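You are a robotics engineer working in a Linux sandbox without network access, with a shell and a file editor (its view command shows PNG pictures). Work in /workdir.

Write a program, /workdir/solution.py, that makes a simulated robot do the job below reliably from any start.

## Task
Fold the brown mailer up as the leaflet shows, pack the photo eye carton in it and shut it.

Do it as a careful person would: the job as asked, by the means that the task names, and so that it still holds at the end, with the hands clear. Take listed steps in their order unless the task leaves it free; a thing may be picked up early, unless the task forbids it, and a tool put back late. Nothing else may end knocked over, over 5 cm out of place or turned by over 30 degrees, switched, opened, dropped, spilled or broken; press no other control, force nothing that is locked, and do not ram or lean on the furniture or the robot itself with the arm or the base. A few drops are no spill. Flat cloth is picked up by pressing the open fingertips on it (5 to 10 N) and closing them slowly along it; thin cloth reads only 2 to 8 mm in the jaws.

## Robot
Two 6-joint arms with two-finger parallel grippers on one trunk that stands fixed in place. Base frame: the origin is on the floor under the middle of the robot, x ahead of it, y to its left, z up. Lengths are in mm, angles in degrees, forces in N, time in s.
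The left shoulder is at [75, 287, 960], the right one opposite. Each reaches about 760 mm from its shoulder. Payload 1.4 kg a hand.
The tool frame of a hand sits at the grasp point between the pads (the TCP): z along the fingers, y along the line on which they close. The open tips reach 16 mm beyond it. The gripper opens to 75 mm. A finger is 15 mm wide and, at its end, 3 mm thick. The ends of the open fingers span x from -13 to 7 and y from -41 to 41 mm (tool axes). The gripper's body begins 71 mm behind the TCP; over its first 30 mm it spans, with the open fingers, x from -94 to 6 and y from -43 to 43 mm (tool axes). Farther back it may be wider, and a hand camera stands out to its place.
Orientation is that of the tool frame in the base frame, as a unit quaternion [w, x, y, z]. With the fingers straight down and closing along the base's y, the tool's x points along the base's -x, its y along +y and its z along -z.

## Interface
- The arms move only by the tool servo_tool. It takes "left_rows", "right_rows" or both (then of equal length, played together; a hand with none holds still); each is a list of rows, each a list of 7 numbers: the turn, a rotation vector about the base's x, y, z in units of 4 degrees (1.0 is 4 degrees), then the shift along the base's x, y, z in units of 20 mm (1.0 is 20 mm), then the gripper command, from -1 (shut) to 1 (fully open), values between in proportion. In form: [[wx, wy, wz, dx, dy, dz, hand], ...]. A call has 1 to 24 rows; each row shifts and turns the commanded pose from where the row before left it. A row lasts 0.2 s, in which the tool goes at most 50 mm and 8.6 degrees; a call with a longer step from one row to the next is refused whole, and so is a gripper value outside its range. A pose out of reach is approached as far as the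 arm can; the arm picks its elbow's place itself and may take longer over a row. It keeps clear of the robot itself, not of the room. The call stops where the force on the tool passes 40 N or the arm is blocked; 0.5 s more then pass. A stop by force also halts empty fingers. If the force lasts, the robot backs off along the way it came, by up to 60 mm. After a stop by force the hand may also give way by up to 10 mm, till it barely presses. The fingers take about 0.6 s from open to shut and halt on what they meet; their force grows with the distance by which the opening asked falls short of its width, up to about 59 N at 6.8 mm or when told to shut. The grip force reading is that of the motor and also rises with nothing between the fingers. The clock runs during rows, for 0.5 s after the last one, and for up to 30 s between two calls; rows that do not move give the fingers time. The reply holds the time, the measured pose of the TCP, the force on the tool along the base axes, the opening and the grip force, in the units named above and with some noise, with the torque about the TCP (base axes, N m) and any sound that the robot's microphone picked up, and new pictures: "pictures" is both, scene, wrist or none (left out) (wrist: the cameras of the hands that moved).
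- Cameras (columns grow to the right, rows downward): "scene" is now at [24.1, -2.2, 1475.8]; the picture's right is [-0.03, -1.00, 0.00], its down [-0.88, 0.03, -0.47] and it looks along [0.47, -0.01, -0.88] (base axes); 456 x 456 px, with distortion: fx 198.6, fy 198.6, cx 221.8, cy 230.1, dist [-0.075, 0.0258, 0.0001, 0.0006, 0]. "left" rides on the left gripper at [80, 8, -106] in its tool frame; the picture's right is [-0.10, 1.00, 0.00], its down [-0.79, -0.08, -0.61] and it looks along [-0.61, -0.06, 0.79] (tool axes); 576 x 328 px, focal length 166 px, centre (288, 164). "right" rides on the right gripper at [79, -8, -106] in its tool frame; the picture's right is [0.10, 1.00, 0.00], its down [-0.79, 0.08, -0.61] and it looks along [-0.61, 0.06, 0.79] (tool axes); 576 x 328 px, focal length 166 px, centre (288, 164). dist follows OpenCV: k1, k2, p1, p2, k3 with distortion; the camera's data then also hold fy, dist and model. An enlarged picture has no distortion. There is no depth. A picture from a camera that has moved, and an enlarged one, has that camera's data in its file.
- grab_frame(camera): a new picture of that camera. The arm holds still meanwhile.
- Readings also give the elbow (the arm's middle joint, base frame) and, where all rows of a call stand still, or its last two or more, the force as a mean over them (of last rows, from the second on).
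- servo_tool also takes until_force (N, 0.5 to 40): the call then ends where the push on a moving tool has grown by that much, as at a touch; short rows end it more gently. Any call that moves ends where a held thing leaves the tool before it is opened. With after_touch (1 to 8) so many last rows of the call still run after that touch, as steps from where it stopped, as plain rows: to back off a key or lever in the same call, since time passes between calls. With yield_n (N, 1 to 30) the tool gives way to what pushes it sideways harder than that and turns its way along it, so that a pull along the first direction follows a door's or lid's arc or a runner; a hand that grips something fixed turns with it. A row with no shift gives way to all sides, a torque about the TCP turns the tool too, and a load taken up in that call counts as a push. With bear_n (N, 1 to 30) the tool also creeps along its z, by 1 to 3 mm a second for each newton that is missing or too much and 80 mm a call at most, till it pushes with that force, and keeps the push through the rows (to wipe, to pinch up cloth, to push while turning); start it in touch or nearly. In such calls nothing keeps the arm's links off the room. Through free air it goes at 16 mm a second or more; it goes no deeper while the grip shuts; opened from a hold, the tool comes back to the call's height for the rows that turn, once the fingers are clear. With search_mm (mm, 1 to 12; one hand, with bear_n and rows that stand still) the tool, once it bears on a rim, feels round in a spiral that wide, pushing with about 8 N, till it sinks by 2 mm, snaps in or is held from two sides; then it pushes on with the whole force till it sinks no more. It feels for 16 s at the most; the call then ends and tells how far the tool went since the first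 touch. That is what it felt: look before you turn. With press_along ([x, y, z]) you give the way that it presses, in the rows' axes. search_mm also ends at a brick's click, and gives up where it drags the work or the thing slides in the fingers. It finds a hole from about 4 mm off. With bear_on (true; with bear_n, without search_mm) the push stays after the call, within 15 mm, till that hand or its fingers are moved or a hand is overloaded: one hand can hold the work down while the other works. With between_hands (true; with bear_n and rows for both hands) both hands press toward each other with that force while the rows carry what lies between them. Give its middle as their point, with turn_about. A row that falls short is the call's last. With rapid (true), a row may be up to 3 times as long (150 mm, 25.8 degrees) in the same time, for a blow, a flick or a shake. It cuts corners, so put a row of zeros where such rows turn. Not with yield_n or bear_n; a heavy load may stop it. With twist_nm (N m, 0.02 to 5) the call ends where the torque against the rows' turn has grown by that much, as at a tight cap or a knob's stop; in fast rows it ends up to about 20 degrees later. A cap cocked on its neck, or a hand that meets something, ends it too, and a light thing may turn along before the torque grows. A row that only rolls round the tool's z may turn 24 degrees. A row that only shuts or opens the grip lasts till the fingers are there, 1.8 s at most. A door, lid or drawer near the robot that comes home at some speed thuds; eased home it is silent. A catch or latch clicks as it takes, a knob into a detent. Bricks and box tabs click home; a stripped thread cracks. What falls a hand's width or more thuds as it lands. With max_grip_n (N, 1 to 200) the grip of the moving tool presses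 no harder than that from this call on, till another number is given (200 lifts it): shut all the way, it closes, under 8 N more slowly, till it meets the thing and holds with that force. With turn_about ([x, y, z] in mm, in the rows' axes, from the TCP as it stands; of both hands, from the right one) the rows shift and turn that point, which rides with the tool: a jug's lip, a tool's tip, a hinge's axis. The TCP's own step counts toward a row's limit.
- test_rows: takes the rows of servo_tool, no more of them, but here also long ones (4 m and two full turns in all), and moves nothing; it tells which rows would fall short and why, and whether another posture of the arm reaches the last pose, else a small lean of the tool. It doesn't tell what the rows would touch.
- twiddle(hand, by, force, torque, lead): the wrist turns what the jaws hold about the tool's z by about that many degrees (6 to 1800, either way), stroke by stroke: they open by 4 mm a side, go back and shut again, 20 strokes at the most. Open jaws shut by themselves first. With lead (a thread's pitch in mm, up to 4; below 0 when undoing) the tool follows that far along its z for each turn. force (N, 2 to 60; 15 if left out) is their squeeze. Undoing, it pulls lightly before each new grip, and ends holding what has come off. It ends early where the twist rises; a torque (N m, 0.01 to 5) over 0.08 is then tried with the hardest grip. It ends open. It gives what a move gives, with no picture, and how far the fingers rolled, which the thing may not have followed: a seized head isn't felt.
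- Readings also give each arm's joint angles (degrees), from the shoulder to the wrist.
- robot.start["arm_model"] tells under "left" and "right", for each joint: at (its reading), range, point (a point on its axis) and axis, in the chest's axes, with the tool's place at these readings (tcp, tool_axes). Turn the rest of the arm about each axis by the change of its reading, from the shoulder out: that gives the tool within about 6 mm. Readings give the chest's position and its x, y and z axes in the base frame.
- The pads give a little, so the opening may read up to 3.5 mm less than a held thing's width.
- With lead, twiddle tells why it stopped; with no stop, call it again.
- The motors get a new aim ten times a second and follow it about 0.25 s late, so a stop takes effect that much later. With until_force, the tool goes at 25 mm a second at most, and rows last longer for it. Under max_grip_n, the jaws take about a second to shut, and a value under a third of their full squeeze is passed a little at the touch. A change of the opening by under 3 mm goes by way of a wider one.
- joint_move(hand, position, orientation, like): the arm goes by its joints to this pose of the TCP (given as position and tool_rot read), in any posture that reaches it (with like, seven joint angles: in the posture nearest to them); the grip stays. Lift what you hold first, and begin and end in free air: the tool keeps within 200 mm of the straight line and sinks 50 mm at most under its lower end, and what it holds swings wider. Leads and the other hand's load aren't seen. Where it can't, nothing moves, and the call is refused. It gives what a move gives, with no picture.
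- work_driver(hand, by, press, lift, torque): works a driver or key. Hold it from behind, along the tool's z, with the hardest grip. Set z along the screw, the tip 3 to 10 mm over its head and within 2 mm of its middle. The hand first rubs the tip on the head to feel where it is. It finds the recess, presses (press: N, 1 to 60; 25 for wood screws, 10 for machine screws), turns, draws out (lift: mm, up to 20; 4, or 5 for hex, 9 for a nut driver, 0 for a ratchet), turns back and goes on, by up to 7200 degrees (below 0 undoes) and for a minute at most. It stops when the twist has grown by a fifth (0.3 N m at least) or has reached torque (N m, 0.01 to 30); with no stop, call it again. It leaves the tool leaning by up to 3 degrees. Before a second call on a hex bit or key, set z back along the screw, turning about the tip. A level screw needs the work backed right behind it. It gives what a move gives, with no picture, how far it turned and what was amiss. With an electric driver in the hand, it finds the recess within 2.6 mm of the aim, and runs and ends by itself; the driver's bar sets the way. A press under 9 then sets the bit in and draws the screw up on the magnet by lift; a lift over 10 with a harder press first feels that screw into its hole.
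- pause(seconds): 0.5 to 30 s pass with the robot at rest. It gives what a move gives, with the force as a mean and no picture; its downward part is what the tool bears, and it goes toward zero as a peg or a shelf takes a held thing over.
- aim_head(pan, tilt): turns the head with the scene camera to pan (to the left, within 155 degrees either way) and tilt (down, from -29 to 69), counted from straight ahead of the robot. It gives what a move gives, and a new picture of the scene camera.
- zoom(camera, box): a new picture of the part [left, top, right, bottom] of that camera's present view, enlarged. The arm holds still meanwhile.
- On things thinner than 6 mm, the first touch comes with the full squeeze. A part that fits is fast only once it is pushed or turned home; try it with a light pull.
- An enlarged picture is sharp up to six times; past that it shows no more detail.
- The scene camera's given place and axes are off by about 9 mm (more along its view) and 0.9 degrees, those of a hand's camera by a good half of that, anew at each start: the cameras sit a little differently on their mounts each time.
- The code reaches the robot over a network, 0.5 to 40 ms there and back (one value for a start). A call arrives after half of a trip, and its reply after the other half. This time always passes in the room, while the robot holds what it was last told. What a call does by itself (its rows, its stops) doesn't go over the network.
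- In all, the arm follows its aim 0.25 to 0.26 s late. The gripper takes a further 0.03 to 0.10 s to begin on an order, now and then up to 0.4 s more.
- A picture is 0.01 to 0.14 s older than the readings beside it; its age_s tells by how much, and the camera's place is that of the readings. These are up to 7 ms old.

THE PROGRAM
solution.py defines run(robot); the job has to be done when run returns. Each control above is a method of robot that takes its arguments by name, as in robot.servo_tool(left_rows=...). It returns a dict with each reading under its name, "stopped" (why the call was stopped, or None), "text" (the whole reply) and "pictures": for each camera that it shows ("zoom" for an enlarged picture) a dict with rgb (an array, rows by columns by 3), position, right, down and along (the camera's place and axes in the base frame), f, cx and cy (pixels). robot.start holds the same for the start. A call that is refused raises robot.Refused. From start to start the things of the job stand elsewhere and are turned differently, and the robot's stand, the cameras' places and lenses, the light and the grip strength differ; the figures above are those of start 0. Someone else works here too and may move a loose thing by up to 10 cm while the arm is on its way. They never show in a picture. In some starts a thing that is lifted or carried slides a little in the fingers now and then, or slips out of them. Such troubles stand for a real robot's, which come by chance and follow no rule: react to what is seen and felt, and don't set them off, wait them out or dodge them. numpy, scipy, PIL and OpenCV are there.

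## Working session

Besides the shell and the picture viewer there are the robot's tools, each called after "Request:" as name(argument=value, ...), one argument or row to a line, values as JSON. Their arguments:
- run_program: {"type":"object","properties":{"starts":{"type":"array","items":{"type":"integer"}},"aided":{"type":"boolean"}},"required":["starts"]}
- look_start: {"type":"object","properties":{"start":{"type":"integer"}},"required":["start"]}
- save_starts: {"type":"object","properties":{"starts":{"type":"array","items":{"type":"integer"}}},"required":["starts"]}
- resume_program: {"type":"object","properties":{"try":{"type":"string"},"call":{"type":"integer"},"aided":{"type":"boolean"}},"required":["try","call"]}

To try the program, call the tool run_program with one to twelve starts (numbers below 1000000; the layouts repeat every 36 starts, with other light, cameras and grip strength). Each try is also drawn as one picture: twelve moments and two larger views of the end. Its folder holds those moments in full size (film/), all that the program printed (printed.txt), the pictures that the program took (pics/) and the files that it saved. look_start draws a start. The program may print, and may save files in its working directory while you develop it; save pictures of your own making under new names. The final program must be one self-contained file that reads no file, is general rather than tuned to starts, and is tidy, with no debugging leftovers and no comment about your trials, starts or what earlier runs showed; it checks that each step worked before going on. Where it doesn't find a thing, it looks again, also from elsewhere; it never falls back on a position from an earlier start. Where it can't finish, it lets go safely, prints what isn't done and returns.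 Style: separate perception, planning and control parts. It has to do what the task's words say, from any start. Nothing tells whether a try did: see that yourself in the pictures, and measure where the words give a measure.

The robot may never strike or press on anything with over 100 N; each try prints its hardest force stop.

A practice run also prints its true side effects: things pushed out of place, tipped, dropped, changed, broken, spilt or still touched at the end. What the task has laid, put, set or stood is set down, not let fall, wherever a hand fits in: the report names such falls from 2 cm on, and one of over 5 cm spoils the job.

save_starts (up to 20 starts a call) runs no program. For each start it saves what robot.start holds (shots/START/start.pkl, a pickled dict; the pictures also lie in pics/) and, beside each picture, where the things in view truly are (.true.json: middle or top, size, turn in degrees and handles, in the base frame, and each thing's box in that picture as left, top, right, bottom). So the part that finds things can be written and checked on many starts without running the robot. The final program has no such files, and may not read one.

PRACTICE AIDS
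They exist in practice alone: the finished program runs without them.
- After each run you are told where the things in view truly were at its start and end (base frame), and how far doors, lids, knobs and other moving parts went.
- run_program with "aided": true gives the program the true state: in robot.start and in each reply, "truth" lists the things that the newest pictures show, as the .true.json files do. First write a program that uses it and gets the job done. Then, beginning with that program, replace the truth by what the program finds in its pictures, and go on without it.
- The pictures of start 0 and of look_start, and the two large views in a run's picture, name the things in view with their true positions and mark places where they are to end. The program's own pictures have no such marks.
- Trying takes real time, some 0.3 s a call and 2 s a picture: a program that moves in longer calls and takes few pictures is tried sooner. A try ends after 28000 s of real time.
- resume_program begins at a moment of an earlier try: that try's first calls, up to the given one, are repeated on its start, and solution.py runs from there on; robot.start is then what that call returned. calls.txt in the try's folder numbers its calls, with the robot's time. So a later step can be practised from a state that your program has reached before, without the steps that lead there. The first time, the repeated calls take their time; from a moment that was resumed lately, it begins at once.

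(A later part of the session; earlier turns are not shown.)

```bash
cd /workdir; cat src/f_places.py src/g_ctl.py
```

```text
# ----------------------------------------------------------------------- planning: the places

STAND = 150.0    # no part of a low arm may come nearer to the robot's stand
AMPLE = 2.0      # margins count in units of what is needed; more than this is no better
OVERHANG = 25
DRAG_SPOTS = [(x * s, y) for s in (1, -1) for x, y in ((60, -25), (60, 25), (120, 30), (120, -30), (178, 0), (55, 135), (55, 190))]
PARK = {'left': Goal(vec(230, 480, 930), axes(-EZ, -EX), 0, NO_FORCE),
        'right': Goal(vec(250, -450, 930), axes(-EZ, -EX), 0, NO_FORCE)}
WALLS_UP = {'back': 88, 'front': 90}
Stage = namedtuple('Stage', 'angles rests strokes')


def side_angles(hand, locked=True):
    """The creases of a side when it is locked, or when it has been rolled in and has sprung open."""
    return {f'{hand} {name}': 90 if locked else angle
            for name, angle in (('front ear', 81), ('back ear', 81), ('outer', 50), ('top', 43), ('inner', 62))}


def stages():
    """For each part of the work: the mailer's shape, the points that must lie on the table, the strokes."""
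    def side(hand):
        holder, grip = OTHER[hand], HOLD_GRIP[OTHER[hand]]
        strokes = chain([stroke(holder, front_grip(grip, 90, 8))], fold_ears(hand), roll_box(holder, grip),
                        raise_side(hand), stand_lid_up(hand), bend_side_in(hand), roll_side_in(hand),
                        squeeze_side(hand, 12), rub_side_down(hand, 18), leave_side(hand))
        if hand == 'left':
            strokes = chain(strokes, leave_front(holder, grip), take_front(hand, HOLD_GRIP[hand], 90))
        return Stage({**WALLS_UP, **(side_angles('left') if hand == 'right' else {})},
                     [(SIGN[holder] * (grip.x + 12), -66, 0)] + [(SIGN[hand] * x, -50, 0) for x in (110, 160)], strokes)

    floor = [(x, y, 0) for x in (-102, 102) for y in (-65, 65)]
    grip, lid, across = SCOOP_GRIP, {'back': 87, 'lid': 0}, on_lid(60, 74, 20, 50, 0)
    walls = chain(pitch_floor(grip), push_back_over(grip, 30), crush_back(grip, vec(68, 27, 38)), push_front_over(grip),
                  crush_front(vec(80, -27, 37)), take_front('right', HOLD_GRIP['right'], 86))
    shutting = chain(leave_front('left', HOLD_GRIP['left']), hold_wall('right'), bend_wing('left', lid),
                     crush_wing('left', lid), hold_wall('left'), bend_wing('right', lid), crush_wing('right', lid),
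                     bend_flap('right', lid), lower_lid('right', 0, 53), enter_flap('right', across),
                     release_flap('right', on_lid(71, 74, 31, 50, 0)), press_lid('right'))
    return {'scoop': Stage({}, [], scoop_front()), 'walls': Stage({}, floor, walls), 'left': side('left'),
            'right': side('right'),
            'lid': Stage({**WALLS_UP, **side_angles('left'), **side_angles('right')},
                         [(x, -56, 0) for x in (-93, 93)], shutting)}


def moments(strokes):
    """Each goal of the strokes as (hand, goal, the other hand's goal at that time)."""
    now = {}
    for item in strokes:
        now.update({hand: goals[-1] for hand, goals in item.paths.items()})
        for hand, goals in item.paths.items():
            yield from ((hand, goal, now.get(OTHER[hand]) if goal is goals[-1] else None) for goal in goals)


def best_option(options, checks, margin):
    """Of rows (most margin, cost, option), the one whose least margin less its cost is the greatest."""
    best, choice, checks = -np.inf, None, list(checks)
    for most, cost, option in sorted(options, key=lambda row: row[1] - row[0]):
        if most - cost <= best:
            break
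        for index, check in enumerate(checks):
            most = min(most, margin(option, check))
            if most - cost <= best + 0.03:
                checks.insert(0, checks.pop(index))
                break
        else:
            best, choice = most - cost, (option, most)
    if choice is None:
        raise Failure('there is no room on the table')
    return choice


class Planner:
    """Chooses where and how to work, so that the arms reach and nothing else is touched."""

    def __init__(self, arms, edge, leaflet, others):
        self.arms, self.edge, self.leaflet, self.others = arms, edge, leaflet, others
        self.stages = {name: stage._replace(strokes=list(stage.strokes)) for name, stage in stages().items()}

    def room(self, points, cartons=()):
        """How far these points are from the leaflet, the other things and these cartons."""
        gaps = [sin(36) * (points[..., 2] - TABLE) - cos(36) * self.leaflet.beyond(points)]
        return np.min(gaps + [carton.gap(points) for carton in (*self.others, *cartons)], 0)

    def balls(self, hand, goal):
        """The balls of an arm at a goal, and its margin to its joints' limits and to the stand."""
        arm = self.arms[hand]
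        q, limit = arm.readings(goal.tip, goal.rot)
        centres, radii = arm.spheres(q + arm.errors[:6])
        lead = q + arm.give(q, arm.bearable(q, goal.force)) if goal.force.any() else q
        aimed = arm.spheres(lead)[0] if goal.force.any() else centres - arm.errors[12:15]
        stand = (np.maximum(aimed[:, 0] - STAND, aimed[:, 2] - 910) - radii).min()
        limit = min(limit, (lead - Arm.LOW).min(), (Arm.HIGH - lead).min())
        return centres + arm.errors[12:15], radii, min(limit / 12, stand / 20)

    def margin(self, hand, goal, other=None, cartons=()):
        centres, radii, margin = self.balls(hand, goal)
        margin = min(margin, (self.room(centres, cartons) - radii).min() / 15 + 0.5)
        if other is not None:
            others, sizes, _ = self.balls(OTHER[hand], other)
            gap = (np.linalg.norm(centres[:, None] - others, axis=2) - radii[:, None] - sizes).min()
            margin = min(margin, (gap + 30) / 15)
        return margin

    def place_for(self, name, near, cartons):
        """The best place of the mailer for a stage, and its margin."""
        stage, normal, options = self.stages[name], self.edge.normal, []
        outline = card_points(stage.angles, RIM[RIM[:, 5] < 0][::3])
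        for yaw in bearing(normal) - 90 + np.arange(-56, 17, 6):
            rot = turn(EZ, yaw)
            if stage.rests:
                depths = -(stage.rests @ rot.T @ normal).min() + np.arange(0, 170, 18)
            else:
                depths = [-OVERHANG - rot @ vec(SCOOP_GRIP.x, -109.3, 0) @ normal]
            for depth, x in product(depths, np.arange(290, 480, 12)):
                place = Place(x, (self.edge.offset + depth - x * normal[0]) / normal[1], yaw)
                room = self.room(place.world(outline), cartons).min()
                cost = np.linalg.norm((place.values() - near.values()) * vec(1, 1, 2)) / 600
                options.append((min(room / 14, AMPLE), cost, place))

        def margin(place, check):
            hand, goal, other = check
            return self.margin(hand, to_world(goal, place, hand), other and to_world(other, place, OTHER[hand]), cartons)

        return best_option(options, moments(stage.strokes), margin)

    def places(self, start, cartons):
        """A place for each stage, and the least margin of all."""
        places, least = {}, AMPLE
        for name in self.stages:
            start, margin = self.place_for(name, start, cartons)
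            places[name], least = start, min(least, margin)
        return places, least

    def route(self, outline, start, end, cartons=(), hand=None, hold=None):
        """Places by which a thing with this outline slides from start to end without meeting the others."""
        def way(via):
            corners = [start, Place(*via, start.yaw), Place(*via, end.yaw), end] if via else [start, end]
            return [start] + [between(a, b, s) for a, b in zip(corners, corners[1:]) for s in np.arange(1, 7) / 6]

        def merit(via):
            places = way(via)
            room = [self.room(place.world(outline), cartons).min() for place in places]
            steps = np.diff([place.origin for place in places], axis=0)
            reach = min(self.margin(hand, to_world(hold, place, hand)) for place in places[::6]) if hand else AMPLE
            return (min(*room, 15, 30 * reach) + 0.1 * np.minimum(room, 15).mean()
                    - 0.02 * np.linalg.norm(steps, axis=1).sum() - bool(via))

        vias = [between(start, end, 0.5).origin + vec(x, y, 0) for x, y in product(range(-90, 91, 30), repeat=2)]
        return way(max([None] + [tuple(via[:2]) for via in vias if self.edge.beyond(via) > 70], key=merit))

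    def pressing(self, hand, route, spot, opening, cartons=(), force=7):
        """The goals of a hand that presses on a spot of a sliding thing, and their margin."""
        def goal(lean, index):
            outward = turn(EZ, lean[1]) @ unit((tips[index] - self.arms[hand].shoulder) * LEVEL)
            rot = axes(outward * sin(lean[0]) - EZ * cos(lean[0]), -outward)
            way = unit(tips[min(index + 1, len(tips) - 1)] - tips[max(index - 1, 0)])
            return Goal(tips[index] + 7 * sin(lean[0]) * EZ, rot, opening, load(force * (0.65 * way - EZ)))

        def margin(lean, check):
            return self.margin(hand, moved(goal(lean, check[0]), 0, 0, check[1]), cartons=cartons)

        tips = [place.world(spot) for place in route]
        options = [(AMPLE, lean[0] / 60 + abs(lean[1]) / 200, lean) for lean in product((8, 18, 28, 38), (0, -25, 25))]
        checks = [(index, 0) for index in range(0, len(route), 3)] + [(0, 80), (len(route) - 1, 80)]
        lean, least = best_option(options, checks, margin)
        return [goal(lean, index) for index in range(len(route))], least

    def drag_blank(self, route, cartons):
        """The paths of both hands as they press on two spots of the blank that lie well apart."""
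        def margin(paths, index):
            return self.margin('right', paths['right'][index], paths['left'][index]) - 0.5

        spots = [(x, y, 2 * HALF) for x, y in DRAG_SPOTS if self.edge.beyond(route[-1].world((x, y, 0))) > 20]
        options = []
        for (left, a), (right, b) in product(*([self.pressing(hand, route, spot, 0, cartons) for spot in spots] for hand in HANDS)):
            apart = np.array([one.tip - other.tip for one, other in zip(left, right)])
            options.append((min(a, b, np.linalg.norm(apart[0]) / 60 - 2, apart[:, 1].min() / 60),
                            left[0].rot[2, 2] + right[0].rot[2, 2], dict(left=left, right=right)))
        return best_option(options, range(0, len(route), 3), margin)[0]

    def lookouts(self, hand, place):
        """Varied poses from which a hand's camera sees the flat blank."""
        shoulder, middle = self.arms[hand].shoulder, place.world((0, 20, 0))
        middle[0] = max(middle[0], 370)
        outward = unit((middle - shoulder) * LEVEL)
        aside, reach = np.cross(EZ, outward), (middle - shoulder) @ outward
        for out, side, roll, farther, across, height in (
                (30, 0, 0, 0, 0, 120), (12, 25, 70, -40, -50, 70), (45, 0, 85, 30, 60, 70),
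                (12, -25, -70, -40, 50, 70), (45, 0, -85, 30, -60, 70), (10, 0, 0, -30, 0, 50)):
            rot = axes(outward * sin(out) / cos(out) + aside * sin(side) / cos(side) - EZ, -outward) @ turn(EZ, roll)
            radius = np.clip(reach + farther, 330, 460 if out < 20 else 560)
            goal = Goal(middle + outward * (radius - reach) + aside * across + EZ * height, rot, 0, NO_FORCE)
            goals = [moved(goal, shift, 0, 0) for shift in (0, 30, 60)]
            yield from [goal for goal in goals if self.margin(hand, goal) > 0.5][:1]

    def spare_spot(self, carton, outlines, reach=520):
        """The nearest place for the carton that is clear of these points and easy to reach."""
        def merit(place):
            trial = carton._replace(place=place)
            corners = trial.corners()
            room = min(trial.gap(outlines).min(), self.room(corners).min(), self.edge.beyond(corners).min())
            beyond = np.linalg.norm((place.origin - shoulder) * LEVEL) - reach
            return (5 * min(room - 28, 0) - np.linalg.norm(place.origin - carton.place.origin) - 1.5 * max(beyond, 0)
                    - 0.3 * abs(wrap(outward - place.yaw, 180)))

        shoulder = self.arms['right'].shoulder
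        outward = bearing(carton.place.origin - shoulder)
        yaws = carton.place.yaw + np.clip(wrap(outward - carton.place.yaw, 180), -50, 50) * vec(1, 0.5, 0)
        return max((Place(*(carton.place.origin[:2] + shift), yaw)
                    for shift in product(range(-160, 161, 20), repeat=2) for yaw in yaws), key=merit)

    def loaded_margin(self, goal, points):
        """The margin of the right arm where it also has to stay off these points and the table."""
        centres, radii, _ = self.balls('right', goal)
        gaps = np.minimum(cdist(centres, points).min(1), centres[:, 2] - TABLE + 8) - radii
        return min(self.margin('right', goal), gaps.min() / 12, hand_gap(goal, points[points[:, 2] > TABLE + 5]).min() / 5)

    def transfer(self, carton, mailer):
        """The goals at which the carton is gripped and set down in the tray, and their margin."""
        def goals(option):
            flip, tilt, shift, end, roll = option
            rot = turn(EZ, flip) @ leaning(tilt, 0, 0)
            hold = vec(shift, 0, max(carton.size[2] - 18, 8))
            grip = Goal(carton.place.world(hold), carton.place.rot @ rot, min(carton.size[1] + 24, 75), NO_FORCE)
            packed = Place(*mailer.place.world((12, roll / 3, 0))[:2], mailer.place.yaw + end + flip)
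            drop = Goal(packed.world(hold + 3.5 * EZ), packed.rot @ rot, carton.size[1] + 10, NO_FORCE)
            return grip, swung(drop, turn(mailer.place.rot[:, 0], roll), mailer.place.world((0, -carton.size[1] / 2, 3)))

        def margin(option, check):
            share, height = check
            goal = raised(partway(*goals(option), share), height)
            return self.loaded_margin(goal, card) if share in (0, 1) else self.margin('right', goal)

        card = mailer.points()
        options = [(0.8, roll / 60 + abs(tilt) / 300 + abs(shift) / 60
                    + abs(wrap(mailer.place.yaw + end + flip - carton.place.yaw)) / 600, (flip, tilt, shift, end, roll))
                   for flip, tilt, shift, end, roll in product((0, 180), range(-42, 43, 6), (0, -18, 18), (0, 180), (3, 6, 9))]
        option, least = best_option(options, [*product((0, 1), (0, 30, 60)), *product((0.25, 0.5, 0.75), [40])], margin)
        return *goals(option), least

    def carrying(self, grip, drop, mailer):
        """The goal by which the carton comes to the side of the tray, and the margin of that way."""
        def way(spot):
            own = to_own(drop, mailer.place, 'right')
            goals = moved(own, *spot, 40), way_into_tray(own)[0]
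            return [raised(grip, 35)] + [to_world(goal, mailer.place, 'right') for goal in goals]

        def margin(spot, check):
            goal = partway(*way(spot)[check[0]:check[0] + 2], check[1])
            return min(self.loaded_margin(goal, card), (cdist([goal.tip], card).min() - 50) / 12)

        card = mailer.points()
        vias = {spot: way(spot)[1] for spot in product((180, 210, 240, 270, 300), (-70, -25, 20, 60, 100, 140))}
        options = [(1.5, np.linalg.norm(via.tip - grip.tip) / 500 + max(40 - self.edge.beyond(via.tip), 0) / 100, spot)
                   for spot, via in vias.items()]
        spot, least = best_option(options, product((0, 1), np.arange(1, 9) / 8), margin)
        return vias[spot], least


# ----------------------------------------------------------------------------------- control

class Hands:
    """Moves the fingertips along true paths in spite of soft, sticky joints."""

    def __init__(self, robot):
        self.robot, self.reply, self.clicks = robot, robot.start, 0
        self.arms, self.command, self.goal, self.bias = {}, {}, {}, {}
        for hand in HANDS:
            points = robot.start['arm_model'][hand]['point']
            self.arms[hand] = Arm(hand, vec(*points[0][:2], points[1][2]) + robot.start['chest position'])
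            self.restart(hand, self.opening(hand))

    def restart(self, hand, opening):
        """Take the present pose as the command, as the robot does at the start and after a stop."""
        self.command[hand] = *self.read_pose(hand), opening
        self.goal[hand] = Goal(*self.pose(hand), opening, NO_FORCE)
        self.bias[hand] = np.zeros(6)

    def read_pose(self, hand):
        w, x, y, z = self.reply[hand + '_tool_rot']
        rot = Rotation.from_quat([x, y, z, w]).as_matrix()
        return self.reply[hand + '_position'] + rot @ TIP, rot

    def joints(self, hand):
        """The joint readings, refined by the finer reading of the tip's place."""
        arm, q = self.arms[hand], np.delete(self.reply[hand + '_joint angles'], 2)
        levers = np.radians(arm.levers(q))
        return q + levers @ np.linalg.solve(levers.T @ levers + 4 * np.eye(3), self.read_pose(hand)[0] - arm.forward(q)[0])

    def lead(self, hand):
        return self.arms[hand].inverse(*self.command[hand][:2])[0] - self.joints(hand)

    def pose(self, hand):
        return self.arms[hand].true_pose(self.joints(hand), self.lead(hand))

    def tip(self, hand):
        return self.pose(hand)[0]

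    def opening(self, hand):
        return self.reply[hand + '_opening']

    def send(self, steps):
        """Play lists of (joint command, opening), one list for each hand and all of one length."""
        aims = [{hand: (*self.arms[hand].forward(np.clip(q, Arm.LOW + 0.5, Arm.HIGH - 0.5)), opening)
                 for hand, (q, opening) in zip(steps, step)} for step in zip(*steps.values())]
        while aims:
            aims = self.subdivide(aims)
            batch, aims = aims[:24], aims[24:]
            last, rows = dict(self.command), {hand + '_rows': [] for hand in batch[0]}
            for aim in batch:
                for hand in batch[0]:
                    rows[hand + '_rows'].append(self.row(last[hand], aim.get(hand, last[hand])))
                last.update(aim)
            self.reply = self.robot.servo_tool(**rows, pictures='none')
            self.command = last
            self.clicks += self.reply['text'].count('click')
            slip = re.search(r'row (\d+).*left the tool', self.reply['stopped'] or '')
            if slip:
                # The stop has dropped both commands, so take them up again where they were.
                done = int(slip.group(1)) - 1
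                aims = [{**last, **batch[done]}] + batch[done + 1:] + aims
                self.command = {hand: (*self.read_pose(hand), aims[0][hand][2]) for hand in HANDS}
            elif self.reply['stopped'] or 'would meet' in self.reply['text']:
                for hand in HANDS:
                    self.restart(hand, self.command[hand][2])
                raise Failure('the arm was stopped: ' + (self.reply['stopped'] or 'it came too near to the robot'))

    def subdivide(self, aims):
        """The same way in steps that are short enough for a row."""
        last, way = dict(self.command), []
        for aim in aims:
            count = max(self.pieces(last[hand], end, 44.01, 8.01) for hand, end in aim.items())
            for s in np.arange(1, count + 1) / count:
                way.append({hand: (last[hand][0] + (tip - last[hand][0]) * s, blend(last[hand][1], rot, s),
                                   last[hand][2] + (opening - last[hand][2]) * s)
                            for hand, (tip, rot, opening) in aim.items()})
            last.update(aim)
        return way

    @staticmethod
    def pieces(start, end, length, angle):
        return int(np.ceil(max(np.linalg.norm(end[0] - start[0]) / length,
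                               np.linalg.norm(to_rotvec(end[1] @ start[1].T)) / angle, 1)))

    @staticmethod
    def row(start, end):
        shift = end[0] - end[1] @ TIP - start[0] + start[1] @ TIP
        return [*map(float, to_rotvec(end[1] @ start[1].T) / 4), *map(float, shift / 20),
                float(np.clip(end[2] / 37.5 - 1, -1, 1))]

    def follow(self, paths, speed=20, spin=6, bias=0.0):
        """Run through lists of goals; the command leads each joint by its friction and its load."""
        steps = {hand: [] for hand in paths}
        last = {hand: self.arms[hand].readings(*self.pose(hand))[0] for hand in paths}
        for index in range(max(map(len, paths.values()))):
            ends = {hand: path[min(index, len(path) - 1)] for hand, path in paths.items()}
            count = max(max(self.pieces(self.goal[hand], end, speed, spin),
                            int(np.linalg.norm((end.force - self.goal[hand].force)[:3]) / 4))
                        for hand, end in ends.items())
            for hand, end in ends.items():
                arm = self.arms[hand]
                end = end._replace(force=arm.bearable(arm.readings(end.tip, end.rot)[0], end.force))
                for share in np.arange(1, count + 1) / count:
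                    goal = partway(self.goal[hand], end, share)
                    q, _ = arm.readings(goal.tip, goal.rot)
                    lead = (arm.friction(q, goal.force) + Arm.PLAY) * np.tanh((q - last[hand]) / 0.12)
                    steps[hand].append((q + lead + arm.give(q, goal.force) + bias, goal.opening))
                    last[hand] = q
                self.goal[hand], self.bias[hand] = end, bias + np.zeros(6)
        self.send(steps)

    def track(self, hand, goals, step, reach=28):
        """Go through goals in short steps, leading the command by what the card has held back so far."""
        arm = self.arms[hand]
        for end in goals:
            start = self.goal[hand]
            count = max(self.pieces(start, end, step, step), int(abs(end.opening - start.opening) / 6))
            for share in np.arange(1, count + 1) / count:
                goal = partway(start, end, share)
                self.follow({hand: [goal]}, bias=self.bias[hand])
                q = arm.readings(goal.tip, goal.rot)[0]
                bias = self.bias[hand] + 0.7 * (q - arm.readings(*self.pose(hand))[0])
                self.bias[hand] = bias * min(1, reach / np.linalg.norm(np.radians(bias) @ arm.levers(q)),
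                                             0.25 * reach / np.abs(bias).max())
                if np.linalg.norm(self.tip(hand) - goal.tip) > reach:
                    raise Failure('the card does not give way')

    def anchor(self, hand):
        """Take the tip's present place as its goal; gives the pose that it truly has."""
        tip, rot = self.pose(hand)
        self.goal[hand], self.bias[hand] = self.goal[hand]._replace(tip=tip), np.zeros(6)
        return self.goal[hand]._replace(rot=rot)

    def settle(self, hand, tolerance, tries=4):
        """In free air, work off the error that the joints' friction has left."""
        arm, goal = self.arms[hand], self.goal[hand]
        for _ in range(tries):
            tip, rot = self.pose(hand)
            if np.linalg.norm(goal.tip - tip) < tolerance:
                break
            q = self.joints(hand)
            missing = arm.readings(goal.tip, goal.rot)[0] - arm.readings(tip, rot)[0]
            lead, way, friction = self.lead(hand), np.sign(missing), arm.friction(q)
            start = np.where(lead * way > 0.6 * friction, np.minimum(lead * way, 1.5 * friction), 0.85 * friction)
            self.send({hand: [(q + np.where(np.abs(missing) > 0.08, missing + way * start, 0.5 * lead), goal.opening)]})

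    def play(self, strokes):
        """Carry out strokes that are given in the base frame."""
        for item in strokes:
            hand, goals = next(iter(item.paths.items()))
            if item.track:
                self.track(hand, goals, item.track)
            else:
                self.follow(item.paths, item.speed, item.spin)
            if item.settle:
                self.settle(hand, item.settle)

    def hover(self, paths, *heights):
        self.follow({hand: [raised(goals[0], height)._replace(force=NO_FORCE) for height in heights]
                     for hand, goals in paths.items()}, speed=35, spin=8)

    def drag(self, paths):
        """Press down at the start of each path, slide along it, make up for the lag and lift off."""
        self.follow({hand: [goals[0]._replace(force=share * goals[0].force * np.r_[EZ, 0, 0, 0]) for share in (0, 1)]
                     for hand, goals in paths.items()}, speed=8)
        self.follow(paths, speed=8, spin=3)
        for _ in range(2):
            self.follow({hand: [moved(self.goal[hand], *(goals[-1].tip - self.tip(hand)) * LEVEL)]
                         for hand, goals in paths.items()}, speed=5)
        rests = {hand: self.anchor(hand)._replace(force=NO_FORCE) for hand in paths}
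        self.follow({hand: [rest, raised(rest, 15), raised(rest, 80)] for hand, rest in rests.items()})

    def park(self, *hands):
        paths = {hand: [PARK[hand]] for hand in hands if np.linalg.norm(self.goal[hand].tip - PARK[hand].tip) > 1}
        if paths:
            self.follow(paths, speed=35, spin=8)

    def back_off(self, hand, shift=None):
        """Let go of whatever the hand holds or presses, and draw it back: along its fingers, or by a shift."""
        now = Goal(*self.pose(hand), self.command[hand][2], NO_FORCE)
        if np.linalg.norm(now.tip - PARK[hand].tip) > 30:
            loose = now._replace(opening=min(self.opening(hand) + 14, 75) if self.opening(hand) > 1 else 0)
            away = drawn_back(loose, np.clip((TABLE + 100 - now.tip[2]) / max(-now.rot[2, 2], 0.5), 35, 110))
            self.follow({hand: [now, loose, loose, moved(loose, *shift) if shift else away]}, speed=12)


class Eyes:
    """Takes the pictures, and corrects the poses that their cameras report."""

    def __init__(self, robot, hands):
        self.robot, self.hands = robot, hands
        self.whole, self.correction = View(robot.start['pictures']['scene']), np.zeros(6)

    def aim(self, pan, tilt):
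        self.whole = View(self.robot.aim_head(pan=pan, tilt=tilt)['pictures']['scene'])

    def learn(self, change):
        self.correction = self.correction + (change.reshape(2, 3) @ self.whole.rot).ravel()

    def scene(self, points, margin):
        """An enlarged picture of the scene camera that holds these points."""
        pixels, size = self.whole.pixels(points), vec(*self.whole.light.shape[::-1])
        margin *= self.whole.focal[0] / self.whole.depth(points.mean(0))
        half = min(np.ptp(pixels, axis=0).max() / 2 + margin, size.min() / 2)
        middle = np.clip((pixels.min(0) + pixels.max(0)) / 2, half, size - half)
        box = [int(v) for v in (*(middle - half), *(middle + half))]
        view = View(self.robot.zoom(camera='scene', box=box)['pictures']['zoom'])
        view.nudge((self.correction.reshape(2, 3) @ self.whole.rot.T).ravel())
        for hand, arm in self.hands.arms.items():
            centres, radii = arm.spheres(self.hands.joints(hand) + arm.errors[:6])
            view.hide(centres[:14] + arm.errors[12:15], radii[:14])
        return view

    def wrist(self, hand):
        """A picture of the hand's camera, and the camera's nominal pose on the tool."""
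        view, hands = View(self.robot.grab_frame(camera=hand)['pictures'][hand]), self.hands
        tip, rot = hands.read_pose(hand)
        mount = (view.position - tip) @ rot, rot.T @ view.rot
        view.position, view.rot = hands.arms[hand].camera_pose(hands.joints(hand), hands.lead(hand), mount)
        return view, mount
```

```bash
cd /workdir; cat src/e_strokes.py
```

```text
# ---------------------------------------------------------------------- planning: the strokes
# Strokes are written in the mailer's frame as for the right hand. The left hand plays them
# mirrored, so that x points to each hand's own side. A lean is the tool's tilt toward x, its
# tilt toward y and the heading of its own x.

Goal = namedtuple('Goal', 'tip rot opening force')
Stroke = namedtuple('Stroke', 'paths speed spin settle track', defaults=(20, 6, None, None))
Grip = namedtuple('Grip', 'x y slant side')   # a pinch on the front wall
SCOOP_GRIP = Grip(62, -82, 15, -1)
HOLD_GRIP = {'left': Grip(48, -82, 36, 1), 'right': Grip(62, -82, 36, 1)}
LID_HINGE = vec(12, 55.3, 54.4)
TUCK_SLANT = 33


def stroke(hand, *goals, **manner):
    return Stroke({hand: goals}, **manner)


def load(force=(0, 0, 0), moment=(0, 0, 0), arm=(0, 0, 0)):
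    return np.r_[force, moment + np.cross(arm, force)].astype(float)


def leaning(toward_x, toward_y, heading):
    back = unit(vec(sin(toward_x) / cos(toward_x), sin(toward_y) / cos(toward_y), 1))
    tilt = turn(unit(np.cross(EZ, back)), np.degrees(np.arccos(min(back[2], 1))))
    return tilt @ axes(-EZ, vec(cos(heading), sin(heading), 0))


def at(tip, lean, opening=0, force=(0, 0, 0)):
    return Goal(vec(*tip), leaning(*lean), opening, load(force))


def on_panel(name, angles, spot):
    rot, shift = panel_poses(angles)[name]
    return shift + rot @ vec(*spot)


def pinch(name, angles, spot, slant, side, opening=0):
    """The fingers on both faces of a panel, slanting away from its outward direction."""
    rot, shift = panel_poses(angles)[name]
    outward = vec(*PANELS[name].outward, 0)
    along = np.cross(EZ, outward)
    back, across = outward * cos(slant) + along * sin(slant), along * cos(slant) - outward * sin(slant)
    return Goal(shift + rot @ vec(*spot, 0), rot @ axes(-back, across * side), opening, NO_FORCE)


def moved(goal, *shift):
    return goal._replace(tip=goal.tip + vec(*shift))


def drawn_back(goal, distance):
    return goal._replace(tip=goal.tip - goal.rot[:, 2] * distance)


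def partway(start, end, share):
    return Goal(start.tip + (end.tip - start.tip) * share, blend(start.rot, end.rot, share),
                start.opening + (end.opening - start.opening) * share, start.force + (end.force - start.force) * share)


def swung(goal, rot, pivot):
    return goal._replace(tip=pivot + rot @ (goal.tip - pivot), rot=rot @ goal.rot)


def mirror(goal):
    flip = vec(-1, 1, 1)
    return Goal(flip * goal.tip, flip[:, None] * goal.rot * vec(1, -1, 1), goal.opening, goal.force * np.r_[flip, -flip])


def to_world(goal, place, hand):
    goal = goal if hand == 'right' else mirror(goal)
    return Goal(place.world(goal.tip), place.rot @ goal.rot, goal.opening, (goal.force.reshape(2, 3) @ place.rot.T).ravel())


def to_own(goal, place, hand):
    goal = Goal(place.local(goal.tip), place.rot.T @ goal.rot, goal.opening, (goal.force.reshape(2, 3) @ place.rot).ravel())
    return goal if hand == 'right' else mirror(goal)


def placed(strokes, place):
    for item in strokes:
        yield item._replace(paths={hand: [to_world(goal, place, hand) for goal in goals]
                                   for hand, goals in item.paths.items()})


def hand_gap(goal, points):
    """About how far each point is from the fingers, the gripper's body and the camera."""
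    x, y, z = ((points - goal.tip) @ goal.rot).T
    depth, aside = -z, np.abs(y) - goal.opening / 2
    finger = np.max([-depth, depth - 90, x - 7, 0.71 * (-x - 8 - depth), -aside, 0.95 * (aside - 3 - 0.32 * depth)], 0)
    body = np.max([85 - depth, depth - 190, x - 7, -x - 94, np.abs(y) - 48], 0)
    camera = np.max([np.abs(depth - 130) - 18, -x, x - 100, np.abs(y) - 22], 0)
    return np.min([finger, body, camera], 0)


def hold_down(hand, spot, lean, force=18, height=80):
    yield stroke(hand, at((*spot, height), lean), at((*spot, 14), lean), speed=25, settle=2)
    yield stroke(hand, at((*spot, 2), lean), speed=6)
    yield stroke(hand, at((*spot, 2), lean, 0, (0, 0, -force)))


def let_up(hand, spot, lean):
    yield stroke(hand, at((*spot, 2), lean), at((*spot, 12), lean))


def front_grip(grip, angle, down=0, opening=0, back=0):
    goal = pinch('front', {'front': angle}, (grip.x, grip.y - back), grip.slant, grip.side, opening)
    return goal._replace(force=load((0, 0, -down)))


def take_front(hand, grip, angle):
    yield stroke(hand, front_grip(grip, angle, 0, 40, 60), front_grip(grip, angle, 0, 40, 40), settle=2)
    yield stroke(hand, front_grip(grip, angle, 0, 40), speed=10)
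    yield stroke(hand, front_grip(grip, angle))


def leave_front(hand, grip, angle=90):
    yield stroke(hand, front_grip(grip, angle), front_grip(grip, angle, 0, 24))
    above = front_grip(grip, angle, 0, 24, 45)
    yield stroke(hand, above, moved(above, 30, 0, 20))


def carry(hand, hold, route):
    """Slide the mailer by its front wall; these strokes are in the base frame."""
    yield stroke(hand, *[to_world(moved(hold, 0, 0, 4), place, hand) for place in route], speed=8, spin=3)
    yield stroke(hand, to_world(hold._replace(force=load(-6 * EZ)), route[-1], hand), speed=3)


SCOOP_HOLD = (30, -30), (22, 8, 0)
PITCH_HOLD = (40, 86), (27, 25, 25)
FLOOR_HOLD = (38, 15), (28, -7, 0)


def scoop_front(grip=SCOOP_GRIP, tilt=35):
    """Put a finger under the front wall where it overhangs the table, raise it and pinch it."""
    down, inward = vec(0, sin(tilt), -cos(tilt)), vec(0, cos(tilt), sin(tilt))

    def under(angle, depth, opening, force=0.0, gap=0):
        rim = on_panel('front', {'front': angle}, (grip.x, -109.3 - gap, -HALF))
        return Goal(rim + down * depth + inward * opening / 2, front_grip(grip, 90 - tilt).rot, opening,
                    load(force * (inward + 0.3 * vec(0, sin(angle), cos(angle)))))

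    yield from hold_down('left', *SCOOP_HOLD)
    yield stroke('right', under(0, -60, 75, gap=12), under(0, -10, 75, gap=12), speed=35, settle=1.5)
    yield stroke('right', under(0, 18, 75, gap=10), under(0, 18, 75), speed=6)
    rise = [under(*row) for row in ((6, 18, 75, 1.3), (12, 18, 75, 2.5), (20, 19, 75, 3), (28, 20, 70, 3),
                                    (36, 22, 60, 3), (45, 25, 45, 3), (53, 30, 24, 3.5))]
    yield stroke('right', *rise, speed=5)
    yield stroke('right', front_grip(grip, 55, 0, 10, -3)._replace(force=0.6 * rise[-1].force),
                 *[front_grip(grip, 55, back=-3)] * 3)
    yield from let_up('left', *SCOOP_HOLD)
    yield stroke('left', at((40, 0, 60), SCOOP_HOLD[1]), at((130, 70, 90), (30, 10, 10)), speed=25)


def pitch_floor(grip, top=88):
    """Break the back crease: the left hand holds the back wall flat while the right stands the floor up."""
    def pitched(front, pitch, down=0.0, peak=0):
        rot, pivot = turn(EX, -pitch), vec(0, 56.5, HALF)
        goal = swung(front_grip(grip, front), rot, pivot)
        moment, hinge = crease_moment('front', front, 55), pivot + rot @ vec(62, -113, 0)
        lift = (crease_moment('back', pitch, peak) - moment + 14 * cos(pitch)) / 113
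        return goal._replace(force=load(rot @ vec(0, down, lift), -moment * EX, hinge - goal.tip))

    yield from hold_down('left', *PITCH_HOLD, height=50)
    yield stroke('right', *[pitched(55 - 0.8 * p, p, 1.5) for p in (5, 15, 30, 45, 60, 75, top)], speed=10)
    yield stroke('right', pitched(0, 70, 1, top), pitched(20, 46, 1, top), speed=15)
    yield from let_up('left', *PITCH_HOLD)
    yield stroke('left', at((150, 90, 100), (35, 10, 25)), speed=25)
    yield stroke('right', *[pitched(*row)._replace(force=NO_FORCE) for row in ((30, 35), (43, 20), (55, 5))],
                 front_grip(grip, 62, 2), front_grip(grip, 70, 5), speed=12)


BACK_ROWS = np.array([row for row in np.vstack([RIM[:, :3], GRID]) if hangs_on(NAMES[int(row[0])], 'back')])
WALL_LEANS = {'back': ((18, 22, -35), (5, 2, -30)), 'front': ((20, -20, -40), (22, -10, -25))}


def clear_of_back(goal, angle, way):
    """The goal, shifted along a way till the hand just clears the back wall and the lid."""
    points = card_points({'back': angle}, BACK_ROWS, -HALF)
    for _ in range(90):
        if hand_gap(goal, points).min() >= -0.3:
            break
        goal = moved(goal, *way)
    return goal


def behind_back(angle, radius, lean, moment):
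    push = moment / radius * vec(0, -sin(angle) - 0.35 * cos(angle), cos(angle) - 0.35 * sin(angle))
    goal = at(on_panel('back', {'back': angle}, (68, 56.5 + radius, -4.5)), lean, 0, push)
    return clear_of_back(goal, angle, (0, sin(angle), -cos(angle)))


def against_holder(grip, rows):
    """The left hand goes through goals while the right, on the front wall, takes up their push."""
    holds = []
    for goal, angle in rows:
        hold, push = front_grip(grip, angle, 6), mirror(goal)
        holds.append(hold._replace(force=hold.force - load(push.force[:3] * LEVEL, arm=(push.tip - hold.tip) * LEVEL)))
    return Stroke({'left': [goal for goal, _ in rows], 'right': holds}, speed=10)


def push_back_over(grip, start):
    """Reach under the lid and push the back wall up and over the floor."""
    def under(angle, depth, toward_y, force=0.5):
        tip = 74, 46 + 154 * cos(angle), HALF + 154 * sin(angle) - depth
        return clear_of_back(at(tip, (36, toward_y, -85), 0, (0, -force, 0)), angle, EY)

    start = np.clip(start, 22, 68)
    entry = moved(under(start, 40, -4, 0), 0, 20, 0)
    way = [moved(entry, 100, -60, 105), moved(entry, 75, -10, 70), moved(entry, 45, 0, 20), entry]
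    yield Stroke({'left': way, 'right': [front_grip(grip, 92, 6)]})
    rows = [(start, 40, -4)] + [row for row in ((42, 38, -2), (55, 36, 0), (68, 36, 8)) if row[0] > start + 3]
    yield against_holder(grip, [(under(*row), 92) for row in rows])
    for rows in (((76, 95, (35, 26, -70), 80, 92), (82, 66, (33, 38, -50), 110, 92), (95, 52, (32, 42, -35), 150, 88)),
                 ((108, 48, (28, 38, -35), 170, 75), (120, 47, (24, 32, -35), 170, 60), (134, 47, (18, 22, -35), 185, 52))):
        yield against_holder(grip, [(behind_back(*row[:4]), row[4]) for row in rows])


def crush_wall(hand, wall, tip, presses, meanwhile=()):
    """Press a wall that lies over the floor nearly flat, so that it will spring back to upright."""
    way, (first, second) = PANELS[wall].outward[1], WALL_LEANS[wall]
    arm = tip[1] * way - 56.5, tip[2] - HALF
    radius = np.hypot(*arm)

    def press(angle, force, lean=second, inward=0.2):
        spot = tip[0], way * (56.5 + radius * cos(angle)), HALF + radius * sin(angle)
        return at(spot, lean, 0, (0, -way * force * inward, -force))

    yield stroke(hand, press(bearing(arm) + 4, 8, first, 0.15), speed=5)
    yield from meanwhile
    yield stroke(hand, press(138, 12, first), press(141, 14), speed=5, spin=3)
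    yield stroke(hand, *[press(*row) for row in presses], speed=5)
    yield stroke(hand, press(143, 8, inward=0.1), press(138, 7, first, 0.1), speed=5, spin=3)


def crush_back(grip, tip):
    """The right hand makes room while the back wall is crushed, and holds again as it comes up."""
    def away(grip):
        off = front_grip(grip, 48, 0, 30, 34)
        return front_grip(grip, 48, 0, 30, -2), off, moved(off, 110, 25, 20)

    yield stroke('right', against_holder(grip, [(behind_back(134, 47, (18, 22, -35), 185), 48)]).paths['right'][0])
    yield from crush_wall('left', 'back', tip, [(147, 20), (160, 32), (160, 32)], [stroke('right', *away(grip))])
    grip = SCOOP_GRIP
    yield stroke('right', *away(grip)[::-1], speed=15)
    yield stroke('right', front_grip(grip, 48))
    yield stroke('right', front_grip(grip, 48, 6))
    rows = ((130, 47, (18, 22, -35), 90, 48), (118, 48, (24, 26, -40), 60, 55), (104, 50, (28, 28, -55), 30, 70),
            (90, 56, (33, 22, -72), 0, 85), (76, 60, (36, 22, -80), 0, 92))
    yield against_holder(grip, [(behind_back(*row[:4]), row[4]) for row in rows])
    yield stroke('left', at((160, 95, 80), (30, 15, -80)), at((150, 5, 125), (20, 0, -70)))


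def before_front(angle, force=0.0, radius=46, gap=5):
    tip = on_panel('front', {'front': angle}, (80, -56.5 - radius, -gap))
    return at(tip, WALL_LEANS['front'][0], 0, (0, force * sin(angle), force * cos(angle)))


def push_front_over(grip):
    yield stroke('right', front_grip(grip, 100, 6), spin=5)
    yield stroke('right', front_grip(grip, 60, 4))
    yield stroke('left', at((100, 12, 100), FLOOR_HOLD[1]))
    yield from hold_down('left', *FLOOR_HOLD, force=30, height=65)
    yield stroke('right', front_grip(grip, 58), front_grip(grip, 58, 0, 20), front_grip(grip, 58, 0, 20, 45))
    yield stroke('right', before_front(58, 0, 85, 25), before_front(58, 0, 45, 20), speed=15, settle=1.5)
    yield stroke('right', before_front(75, 1), before_front(100, 2.2), speed=6)
    yield stroke('right', before_front(120, 3.4), before_front(133, 4, gap=3), speed=6)


def crush_front(tip):
    yield from crush_wall('right', 'front', tip, [(146, 18)])
    yield stroke('right', before_front(120, 1), before_front(100), before_front(88, gap=12),
                 before_front(88, 0, 80, 12), speed=8)
    yield from let_up('left', *FLOOR_HOLD)
    yield stroke('left', at((60, 0, 75), FLOOR_HOLD[1]), at((150, 0, 90), FLOOR_HOLD[1]))


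BEHIND, BEFORE, BESIDE = (42, 0, -80), (27, 8, 10), (38, 0, 0)


def fold_ears(hand, front_ear=-10, height=25):
    """Bend each ear in with a fingertip, then push both far in with the open fingers."""
    def ear(way, angle, lean, radius=42, gap=9):
        return at((90 + radius * cos(angle) + gap * sin(angle),
                   way * (56.5 - radius * sin(angle) + gap * cos(angle)), height), lean)

    def both(x, opening, force=0.0):
        return at((x, 0, height), BESIDE, opening, (-force, 0, 0.2 * force))

    yield stroke(hand, at((175, 50, 70), BEHIND), at((170, 105, 40), BEHIND), at((133, 105, height), BEHIND),
                 speed=25, settle=2.5)
    yield stroke(hand, *[ear(1, a, BEHIND, r) for a, r in ((0, 44), (30, 42), (60, 40), (85, 38))], speed=8)
    start = min(front_ear, -5) - 18
    first = ear(-1, start, BEFORE, 48, 11)
    yield stroke(hand, at((150, 0, height + 15), BEHIND), at((150, -45, 64), BEFORE), moved(first, 8, 0, 36), first)
    sweep = (start / 2, 45, 7), (0, 44, 6), (30, 42, 7), (60, 40, 9), (85, 38, 11)
    yield stroke(hand, *[ear(-1, a, BEFORE, r, gap) for a, r, gap in sweep], speed=8)
    yield stroke(hand, both(155, 0), both(155, 75), settle=2)
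    yield stroke(hand, both(125, 75, 1.5), both(103, 62, 4.5), speed=7)
    yield stroke(hand, both(85, 68, 4), both(66, 75, 2.5), speed=7)
    yield stroke(hand, both(100, 66), both(135, 66), speed=10)
    yield stroke(hand, at((255, 30, 110), (30, 10, -90)), speed=25)


def roll_box(holder, grip, top=52):
    """Break the crease of the far side wall by rolling the box onto it."""
    pivot = vec(-93, 0, HALF)

    def rolled(angle):
        goal = swung(front_grip(grip, 90), turn(EY, -angle), pivot)
        return goal._replace(force=load(-EZ, -110 * EY, pivot - goal.tip))

    yield stroke(holder, *[rolled(top * s) for s in (0.1, 0.25, 0.5, 0.75, 1)], speed=10)
    yield stroke(holder, *[rolled(top * s) for s in (0.75, 0.5, 0.25)], front_grip(grip, 90, 2),
                 front_grip(grip, 87, 8), speed=12)


def raise_side(hand):
    def behind(angle, lean, y=8, radius=94):
        return at((93 + radius * cos(angle) + 5 * sin(angle), y, HALF + radius * sin(angle) - 5 * cos(angle)), lean)

    under = 45, 10, -98
    yield stroke(hand, at((228, 8, 80), under), at((218, 8, 15), under), settle=2.5)
    yield stroke(hand, at((186, 8, 20), under), at((180, 8, 40), under), speed=10)
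    yield stroke(hand, behind(38, under, radius=90), behind(55, (43, 8, -98)), behind(75, (35, 2, -96)),
                 behind(90, (22, -5, -95), 0), speed=10)


def by_finger(tip, lean, opening=75, finger=-1):
    """The goal at which one of the open fingers has its tip here."""
    goal = at(tip, lean, opening)
    return moved(goal, *(finger * goal.rot[:, 1] * opening / 2))


def stand_lid_up(hand):
    """One finger keeps the side wall up while the other pulls the lid forward, which lowers the back ear."""
    def way(*rows):
        return [by_finger((x, y, 95), lean, opening) for x, y, lean, opening in rows]

    yield stroke(hand, *way((97, 30, (26, 0, -90), 20), (98, 40, (32, 0, -60), 75), (100, 40, (36, 0, -30), 75),
                            (101, 36, (38, 0, -5), 75)), speed=15)
    yield stroke(hand, *way((101, -32, (38, 0, -5), 75)), speed=10)
    yield stroke(hand, *way((101, 18, (38, 0, -5), 75), (100, 15, (36, 0, -30), 75), (100, -15, (36, -5, -40), 75),
                            (98, -15, (30, -10, -75), 30), (97, -16, (22, -14, -92), 0)), speed=15)


def astride(x, z, opening, down=0.0, inward=0.0, tilt=0, y=-6):
    """The fingers on both sides of a side wall, the inner one at x."""
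    return at((x + opening / 2, y, z), (tilt, -17, -90), opening, (-inward, 0, -down))


def bend_side_in(hand):
    """Push the inner wall over the ears, and get astride it."""
    def over(angle, lean):
        return at((93 - 36 * sin(angle) + 5 * cos(angle), -16, 54.5 + 36 * cos(angle) + 5 * sin(angle)), lean)

    yield stroke(hand, over(25, (15, -15, -92)), over(50, (8, -17, -90)), over(70, (0, -17, -90)), speed=8)
    yield stroke(hand, astride(56, 68, 42, 2, 2, y=-12), astride(47, 58, 50, 2, y=-10), speed=6)


def regain_side(hand):
    """Raise a side wall that has sprung open again, and get astride it."""
    def outside(angle, tilt, opening=60):
        return by_finger(on_panel('right outer', {'right outer': angle}, (131, -12, -4)), (tilt, -17, -90), opening, 1)

    start = outside(48, 45)
    yield stroke(hand, moved(start, 70, 0, 70), moved(start, 25, 0, 0), speed=25, settle=2)
    yield stroke(hand, start, outside(72, 42), outside(90, 35), outside(90, 15, 55), speed=7)


def roll_side_in(hand):
    """Push the inner wall down while the outer finger keeps the outer wall up."""
    yield stroke(hand, astride(48, 42, 49, 2, y=-8), astride(56, 28, 41, 1.5, tilt=-2), speed=5)
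    yield stroke(hand, astride(65, 20, 33, 1, tilt=-4), speed=4)


def squeeze_side(hand, height):
    """Pinch the foot of the double wall while rising, so that its tabs ride over the floor to their slots."""
    rows = (72, 1, 26), (79, 2, 19), (85.5, 3, 12), (86.5, 3, 8), (86.5, 3, 8)
    yield stroke(hand, *[astride(x, height + rise, opening, -1, tilt=-5) for x, rise, opening in rows], speed=2)


def rub_side_down(hand, height):
    """Push down while easing the pinch: as the fingers slip, they draw the tabs into the slots."""
    yield stroke(hand, *[astride(86.5, height - sink, opening, force, tilt=-4)
                         for sink, opening, force in ((0, 8, 4), (2, 9, 10), (5, 11, 10), (7, 14, 6))], speed=4)
    yield stroke(hand, astride(80, 11, 18, 1, tilt=-4), astride(76, 7, 22, tilt=-4), speed=4)


def leave_side(hand):
    yield stroke(hand, astride(72, 20, 35), astride(72, 90, 35), at((200, -10, 125), (20, -10, -85), 35))


def press_side_top(hand, force=14):
    yield stroke(hand, at((200, -10, 125), (20, -10, -85)), astride(85.5, 90, 0), astride(85.5, 68, 0), settle=1)
    yield stroke(hand, astride(85.5, 57, 0), speed=4)
    yield stroke(hand, astride(85.5, 56, 0, force, 2))
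    yield stroke(hand, astride(85.5, 57, 0), astride(85.5, 90, 0), at((200, -10, 125), (20, -10, -85)), speed=15)


WALL_HOLD = {'left': at((89, 15, 57), (33, -5, -90)), 'right': at((84, 16, 60), (30, -14, 0))}


def hold_wall(hand, force=24):
    """Hold the tray down by the top of a side wall."""
    hold = WALL_HOLD[hand]
    yield stroke(hand, moved(hold, 90, -30, 70), moved(hold, 45, -20, 50), moved(hold, 0, 0, 10), settle=1)
    yield stroke(hand, hold, speed=4)
    yield stroke(hand, hold._replace(force=load((-0.12 * force, 0, -force))))


def leave_wall(hand):
    hold = WALL_HOLD[hand]
    yield stroke(hand, hold, moved(hold, 0, 0, 13), speed=8)
    yield stroke(hand, moved(hold, 45, -20, 50), moved(hold, 90, -30, 70))


def bend_wing(hand, lid, top=95):
    """Pinch the wing and turn it forward."""
    axis = -panel_poses(lid)['lid'][0][:, 1] * crease_length('right wing')

    def held(angle, opening=0, back=0, moment=0.0):
        goal = pinch('right wing', {**lid, 'right wing': angle}, (109.4, 178), 45, -1, opening)
        return drawn_back(goal, back)._replace(force=load(moment=axis * moment))

    yield stroke(hand, moved(held(0, 50, 30), 45, 0, 0), held(0, 50, 30), speed=25, settle=2)
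    yield stroke(hand, held(0, 50), speed=10)
    yield stroke(hand, held(0))
    yield stroke(hand, held(15, moment=1), held(30, moment=0.6),
                 *[held(a, moment=0.45) for a in np.linspace(30, top, 8)[1:]], speed=5, spin=4)
    rest = 0.58 * top
    yield stroke(hand, *[held(a) for a in np.linspace(top, rest, 4)[1:]])
    yield stroke(hand, held(rest, 16), held(rest, 16, 45), speed=12)


def crush_wing(hand, lid, rest=47):
    """Straddle lid and wing and squeeze them flat, so that the wing will spring back to square."""
    rot = panel_poses(lid)['lid'][0]

    def around(angle, force=0.0, radius=35, out=0, gap=16, width=None):
        opening = (width or radius * sin(angle)) + gap
        goal = pinch('lid', lid, (92.4 + radius * cos(angle) + out, 178), -45, -1, opening)
        return Goal(goal.tip + rot[:, 2] * (opening / 2 - gap), goal.rot, opening,
                    load(rot @ vec(-sin(angle), 0, cos(angle)) * 0.65 * force))

    start = min(rest - 10, 70)
    yield stroke(hand, moved(around(start, out=22), 0, 0, 12), around(start, out=22), settle=2)
    yield stroke(hand, around(start), around((start + 90) / 2, 1.5, 33), around(90, 2.5, 32), speed=6)
    yield stroke(hand, around(115, 3, 33, gap=14), around(135, 3, 36, gap=9), speed=6)
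    yield stroke(hand, around(150, 1, 36, gap=4), *[around(180, 0, 30, gap=1.5, width=6)._replace(opening=3)] * 2, speed=4)
    yield stroke(hand, around(150, gap=6), around(130, gap=10), around(110), around(90), around(70), speed=6)
    yield stroke(hand, around(70, out=35), speed=15)


def bend_flap(hand, lid, start=0, tool=68, back=-52, fore=10):
    """Pinch the flap, turn it forward, and swing the lid back beneath it to fold it further."""
    def held(tilt, turned, opening=0, out=0, moment=0.0, pull=0.0):
        angles = {'back': lid['back'], 'lid': tilt + 90 - lid['back'], 'flap': turned - tilt}
        goal = drawn_back(pinch('flap', angles, (12, 245.7), -38, -1, opening), out)
        return goal._replace(force=load((0, pull * cos(tilt), pull * sin(tilt)), 154 * moment * EX))

    tilt = lid['back'] + lid['lid'] - 90
    first = tilt + start
    yield stroke(hand, moved(held(tilt, first, 56, 10), 110, 0, 0), held(tilt, first, 56, 10), settle=2)
    yield stroke(hand, held(tilt, first, 56), speed=10)
    yield stroke(hand, held(tilt, first))
    turns = [held(tilt, t, moment=1 if t < 20 else 0.5) for t in (15, 30, 43, 55, tool) if t > first or t == tool]
    yield stroke(hand, *turns, speed=5, spin=4)
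    yield stroke(hand, held(tilt - 14, tool, moment=0.5, pull=2),
                 *[held(t, tool, moment=0.6, pull=1.5) for t in np.linspace(-28, back, 3)], speed=6)
    yield stroke(hand, *[held(t, tool, moment=0.3) for t in np.linspace(back, fore, 6)[1:]], speed=8)
    yield stroke(hand, held(0, 60))
    yield stroke(hand, held(0, 60, 20), held(0, 60, 20, 45), speed=12)


def over_lid(rear, tilt, opening, force=(0, 0, 0)):
    """The open hand across lid and flap, with its rear finger on this spot of the lid."""
    rot = turn(EX, tilt)
    return Goal(rear + rot @ vec(0, -opening / 2, 7 * sin(TUCK_SLANT)),
                rot @ axes(-vec(sin(TUCK_SLANT), 0, cos(TUCK_SLANT)), EX), opening, load(force))


def lower_lid(hand, start, flap):
    """Bring the lid down with the rear finger and curl the flap under it with the front one."""
    def lid_frame(tilt, back=91):
        rot, shift = panel_poses({'back': back, 'lid': tilt + 90 - back})['lid']
        return rot, shift + rot @ vec(LID_HINGE[0], 218.7, 0)

    def pushing(tilt, hand_tilt=0, force=0.0, back=91):
        rot, crease = lid_frame(tilt, back)
        return over_lid(crease + rot @ vec(0, -33, -HALF), hand_tilt, 75, rot[:, 2] * force)

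    def curling(tilt, angle, rear, radius, inward):
        rot, crease = lid_frame(tilt)
        rear = crease + rot @ vec(0, -rear, -HALF)
        span = rear - crease - rot @ turn(EX, angle) @ vec(0, radius, -HALF)
        return over_lid(rear, bearing(span[1:]), np.linalg.norm(span), (0, inward, -0.8))

    if start < 38:
        first = pushing(max(start, 0), back=85)
        yield stroke(hand, moved(first, 0, 10, 50), moved(first, 0, 8, 0), settle=1.5)
        for row in (10, 0, 0.3), (20, 0, 0.5), (35, 0, 0.8), (47, -2, 1), (58, -5, 1):
            if row[0] > start:
                yield stroke(hand, pushing(*row), track=7 if row[0] < 40 else 5)
    else:
        first = curling(start, flap, 33, 37, 0)._replace(force=NO_FORCE)
        yield stroke(hand, moved(first, 90, 0, 50), moved(first, 0, 0, 40), moved(first, 0, 0, 8), settle=1.5)
    yield stroke(hand, curling(58, min(flap, 70), 33, 37, 0), curling(58, 75, 34, 36, 0.3), curling(59, 92, 35, 35, 0.8),
                 curling(60, 110, 36, 35, 1), track=4)


def lid_hold(goal):
    """For a hand across the lid: the lid's tilt, the rear finger's radius and the hand's tilt."""
    hand_tilt = bearing(-goal.rot[1:, 1])
    arm = goal.tip - over_lid(LID_HINGE, hand_tilt, goal.opening).tip
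    return bearing((arm[2], -arm[1])) + 1.2, np.hypot(*arm[1:]), hand_tilt


def on_lid(tilt, radius, hand_tilt, opening, force):
    return over_lid(LID_HINGE + radius * vec(0, -sin(tilt - 1.2), cos(tilt - 1.2)), hand_tilt, opening,
                    force * vec(0, -cos(tilt), -sin(tilt)))


def enter_flap(hand, now, end=71):
    tilt, radius, hand_tilt = lid_hold(now)
    yield stroke(hand, *[on_lid(tilt + (end - tilt) * s, radius, hand_tilt + (end - tilt) * s, now.opening, 1.2)
                         for s in (0.5, 1)], track=3)


def release_flap(hand, now):
    tilt, radius, hand_tilt = lid_hold(now)
    yield stroke(hand, on_lid(tilt + 1, radius, hand_tilt - 8, now.opening + 8, 1.3),
                 on_lid(tilt + 3, radius, hand_tilt - 20, now.opening + 22, 1.5), on_lid(tilt + 7, radius, 2, 68, 1.5), track=4)


def reach_lid(hand, tilt, radius=74):
    above = moved(on_lid(tilt, radius, 0, 68, 0), 0, 0, 10)
    yield stroke(hand, moved(above, 120, 0, 70), moved(above, 20, 0, 45), above, settle=1.5)


def press_lid(hand, radius=74):
    yield stroke(hand, on_lid(86, radius, 0, 68, 2), on_lid(93, radius, 0, 68, 3), track=4)
    shut = on_lid(90, radius, 0, 68, 0)
    yield stroke(hand, shut, moved(shut, 0, 0, 20), speed=4)
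    yield stroke(hand, moved(shut, 40, 0, 80), moved(shut, 170, 0, 90))


def raised(goal, height, opening=None):
    return moved(goal, 0, 0, height)._replace(opening=goal.opening if opening is None else opening)


def grip_carton(grip, width, via):
    """Pick the carton up and carry it low over the table; these strokes are in the base frame."""
    yield stroke('right', raised(grip, 35), settle=2)
    yield stroke('right', grip, speed=8)
    yield stroke('right', *[raised(grip, 0, width - 6)] * 2)
    yield stroke('right', raised(grip, 35, width - 6), raised(via, 0, width - 6), speed=15)


def way_into_tray(drop):
    """From beside the tray, well in front of the lid, to above the carton's place in it."""
    return [moved(drop, 165, -25, 70), moved(drop, 0, -25, 70), raised(drop, 62)]


def lower_carton(way, drop, width):
    yield stroke('right', *[raised(goal, 0, width - 6) for goal in (*way, raised(drop, 55))], speed=15, settle=2.5)
    yield stroke('right', raised(drop, 14, width - 6), speed=10)
    yield stroke('right', raised(drop, 0, width - 6)._replace(force=load(-4 * EZ)), speed=4)


def leave_carton(drop, way=()):
    yield stroke('right', raised(drop, 1))
    yield stroke('right', raised(drop, 62), *way, speed=15)
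```

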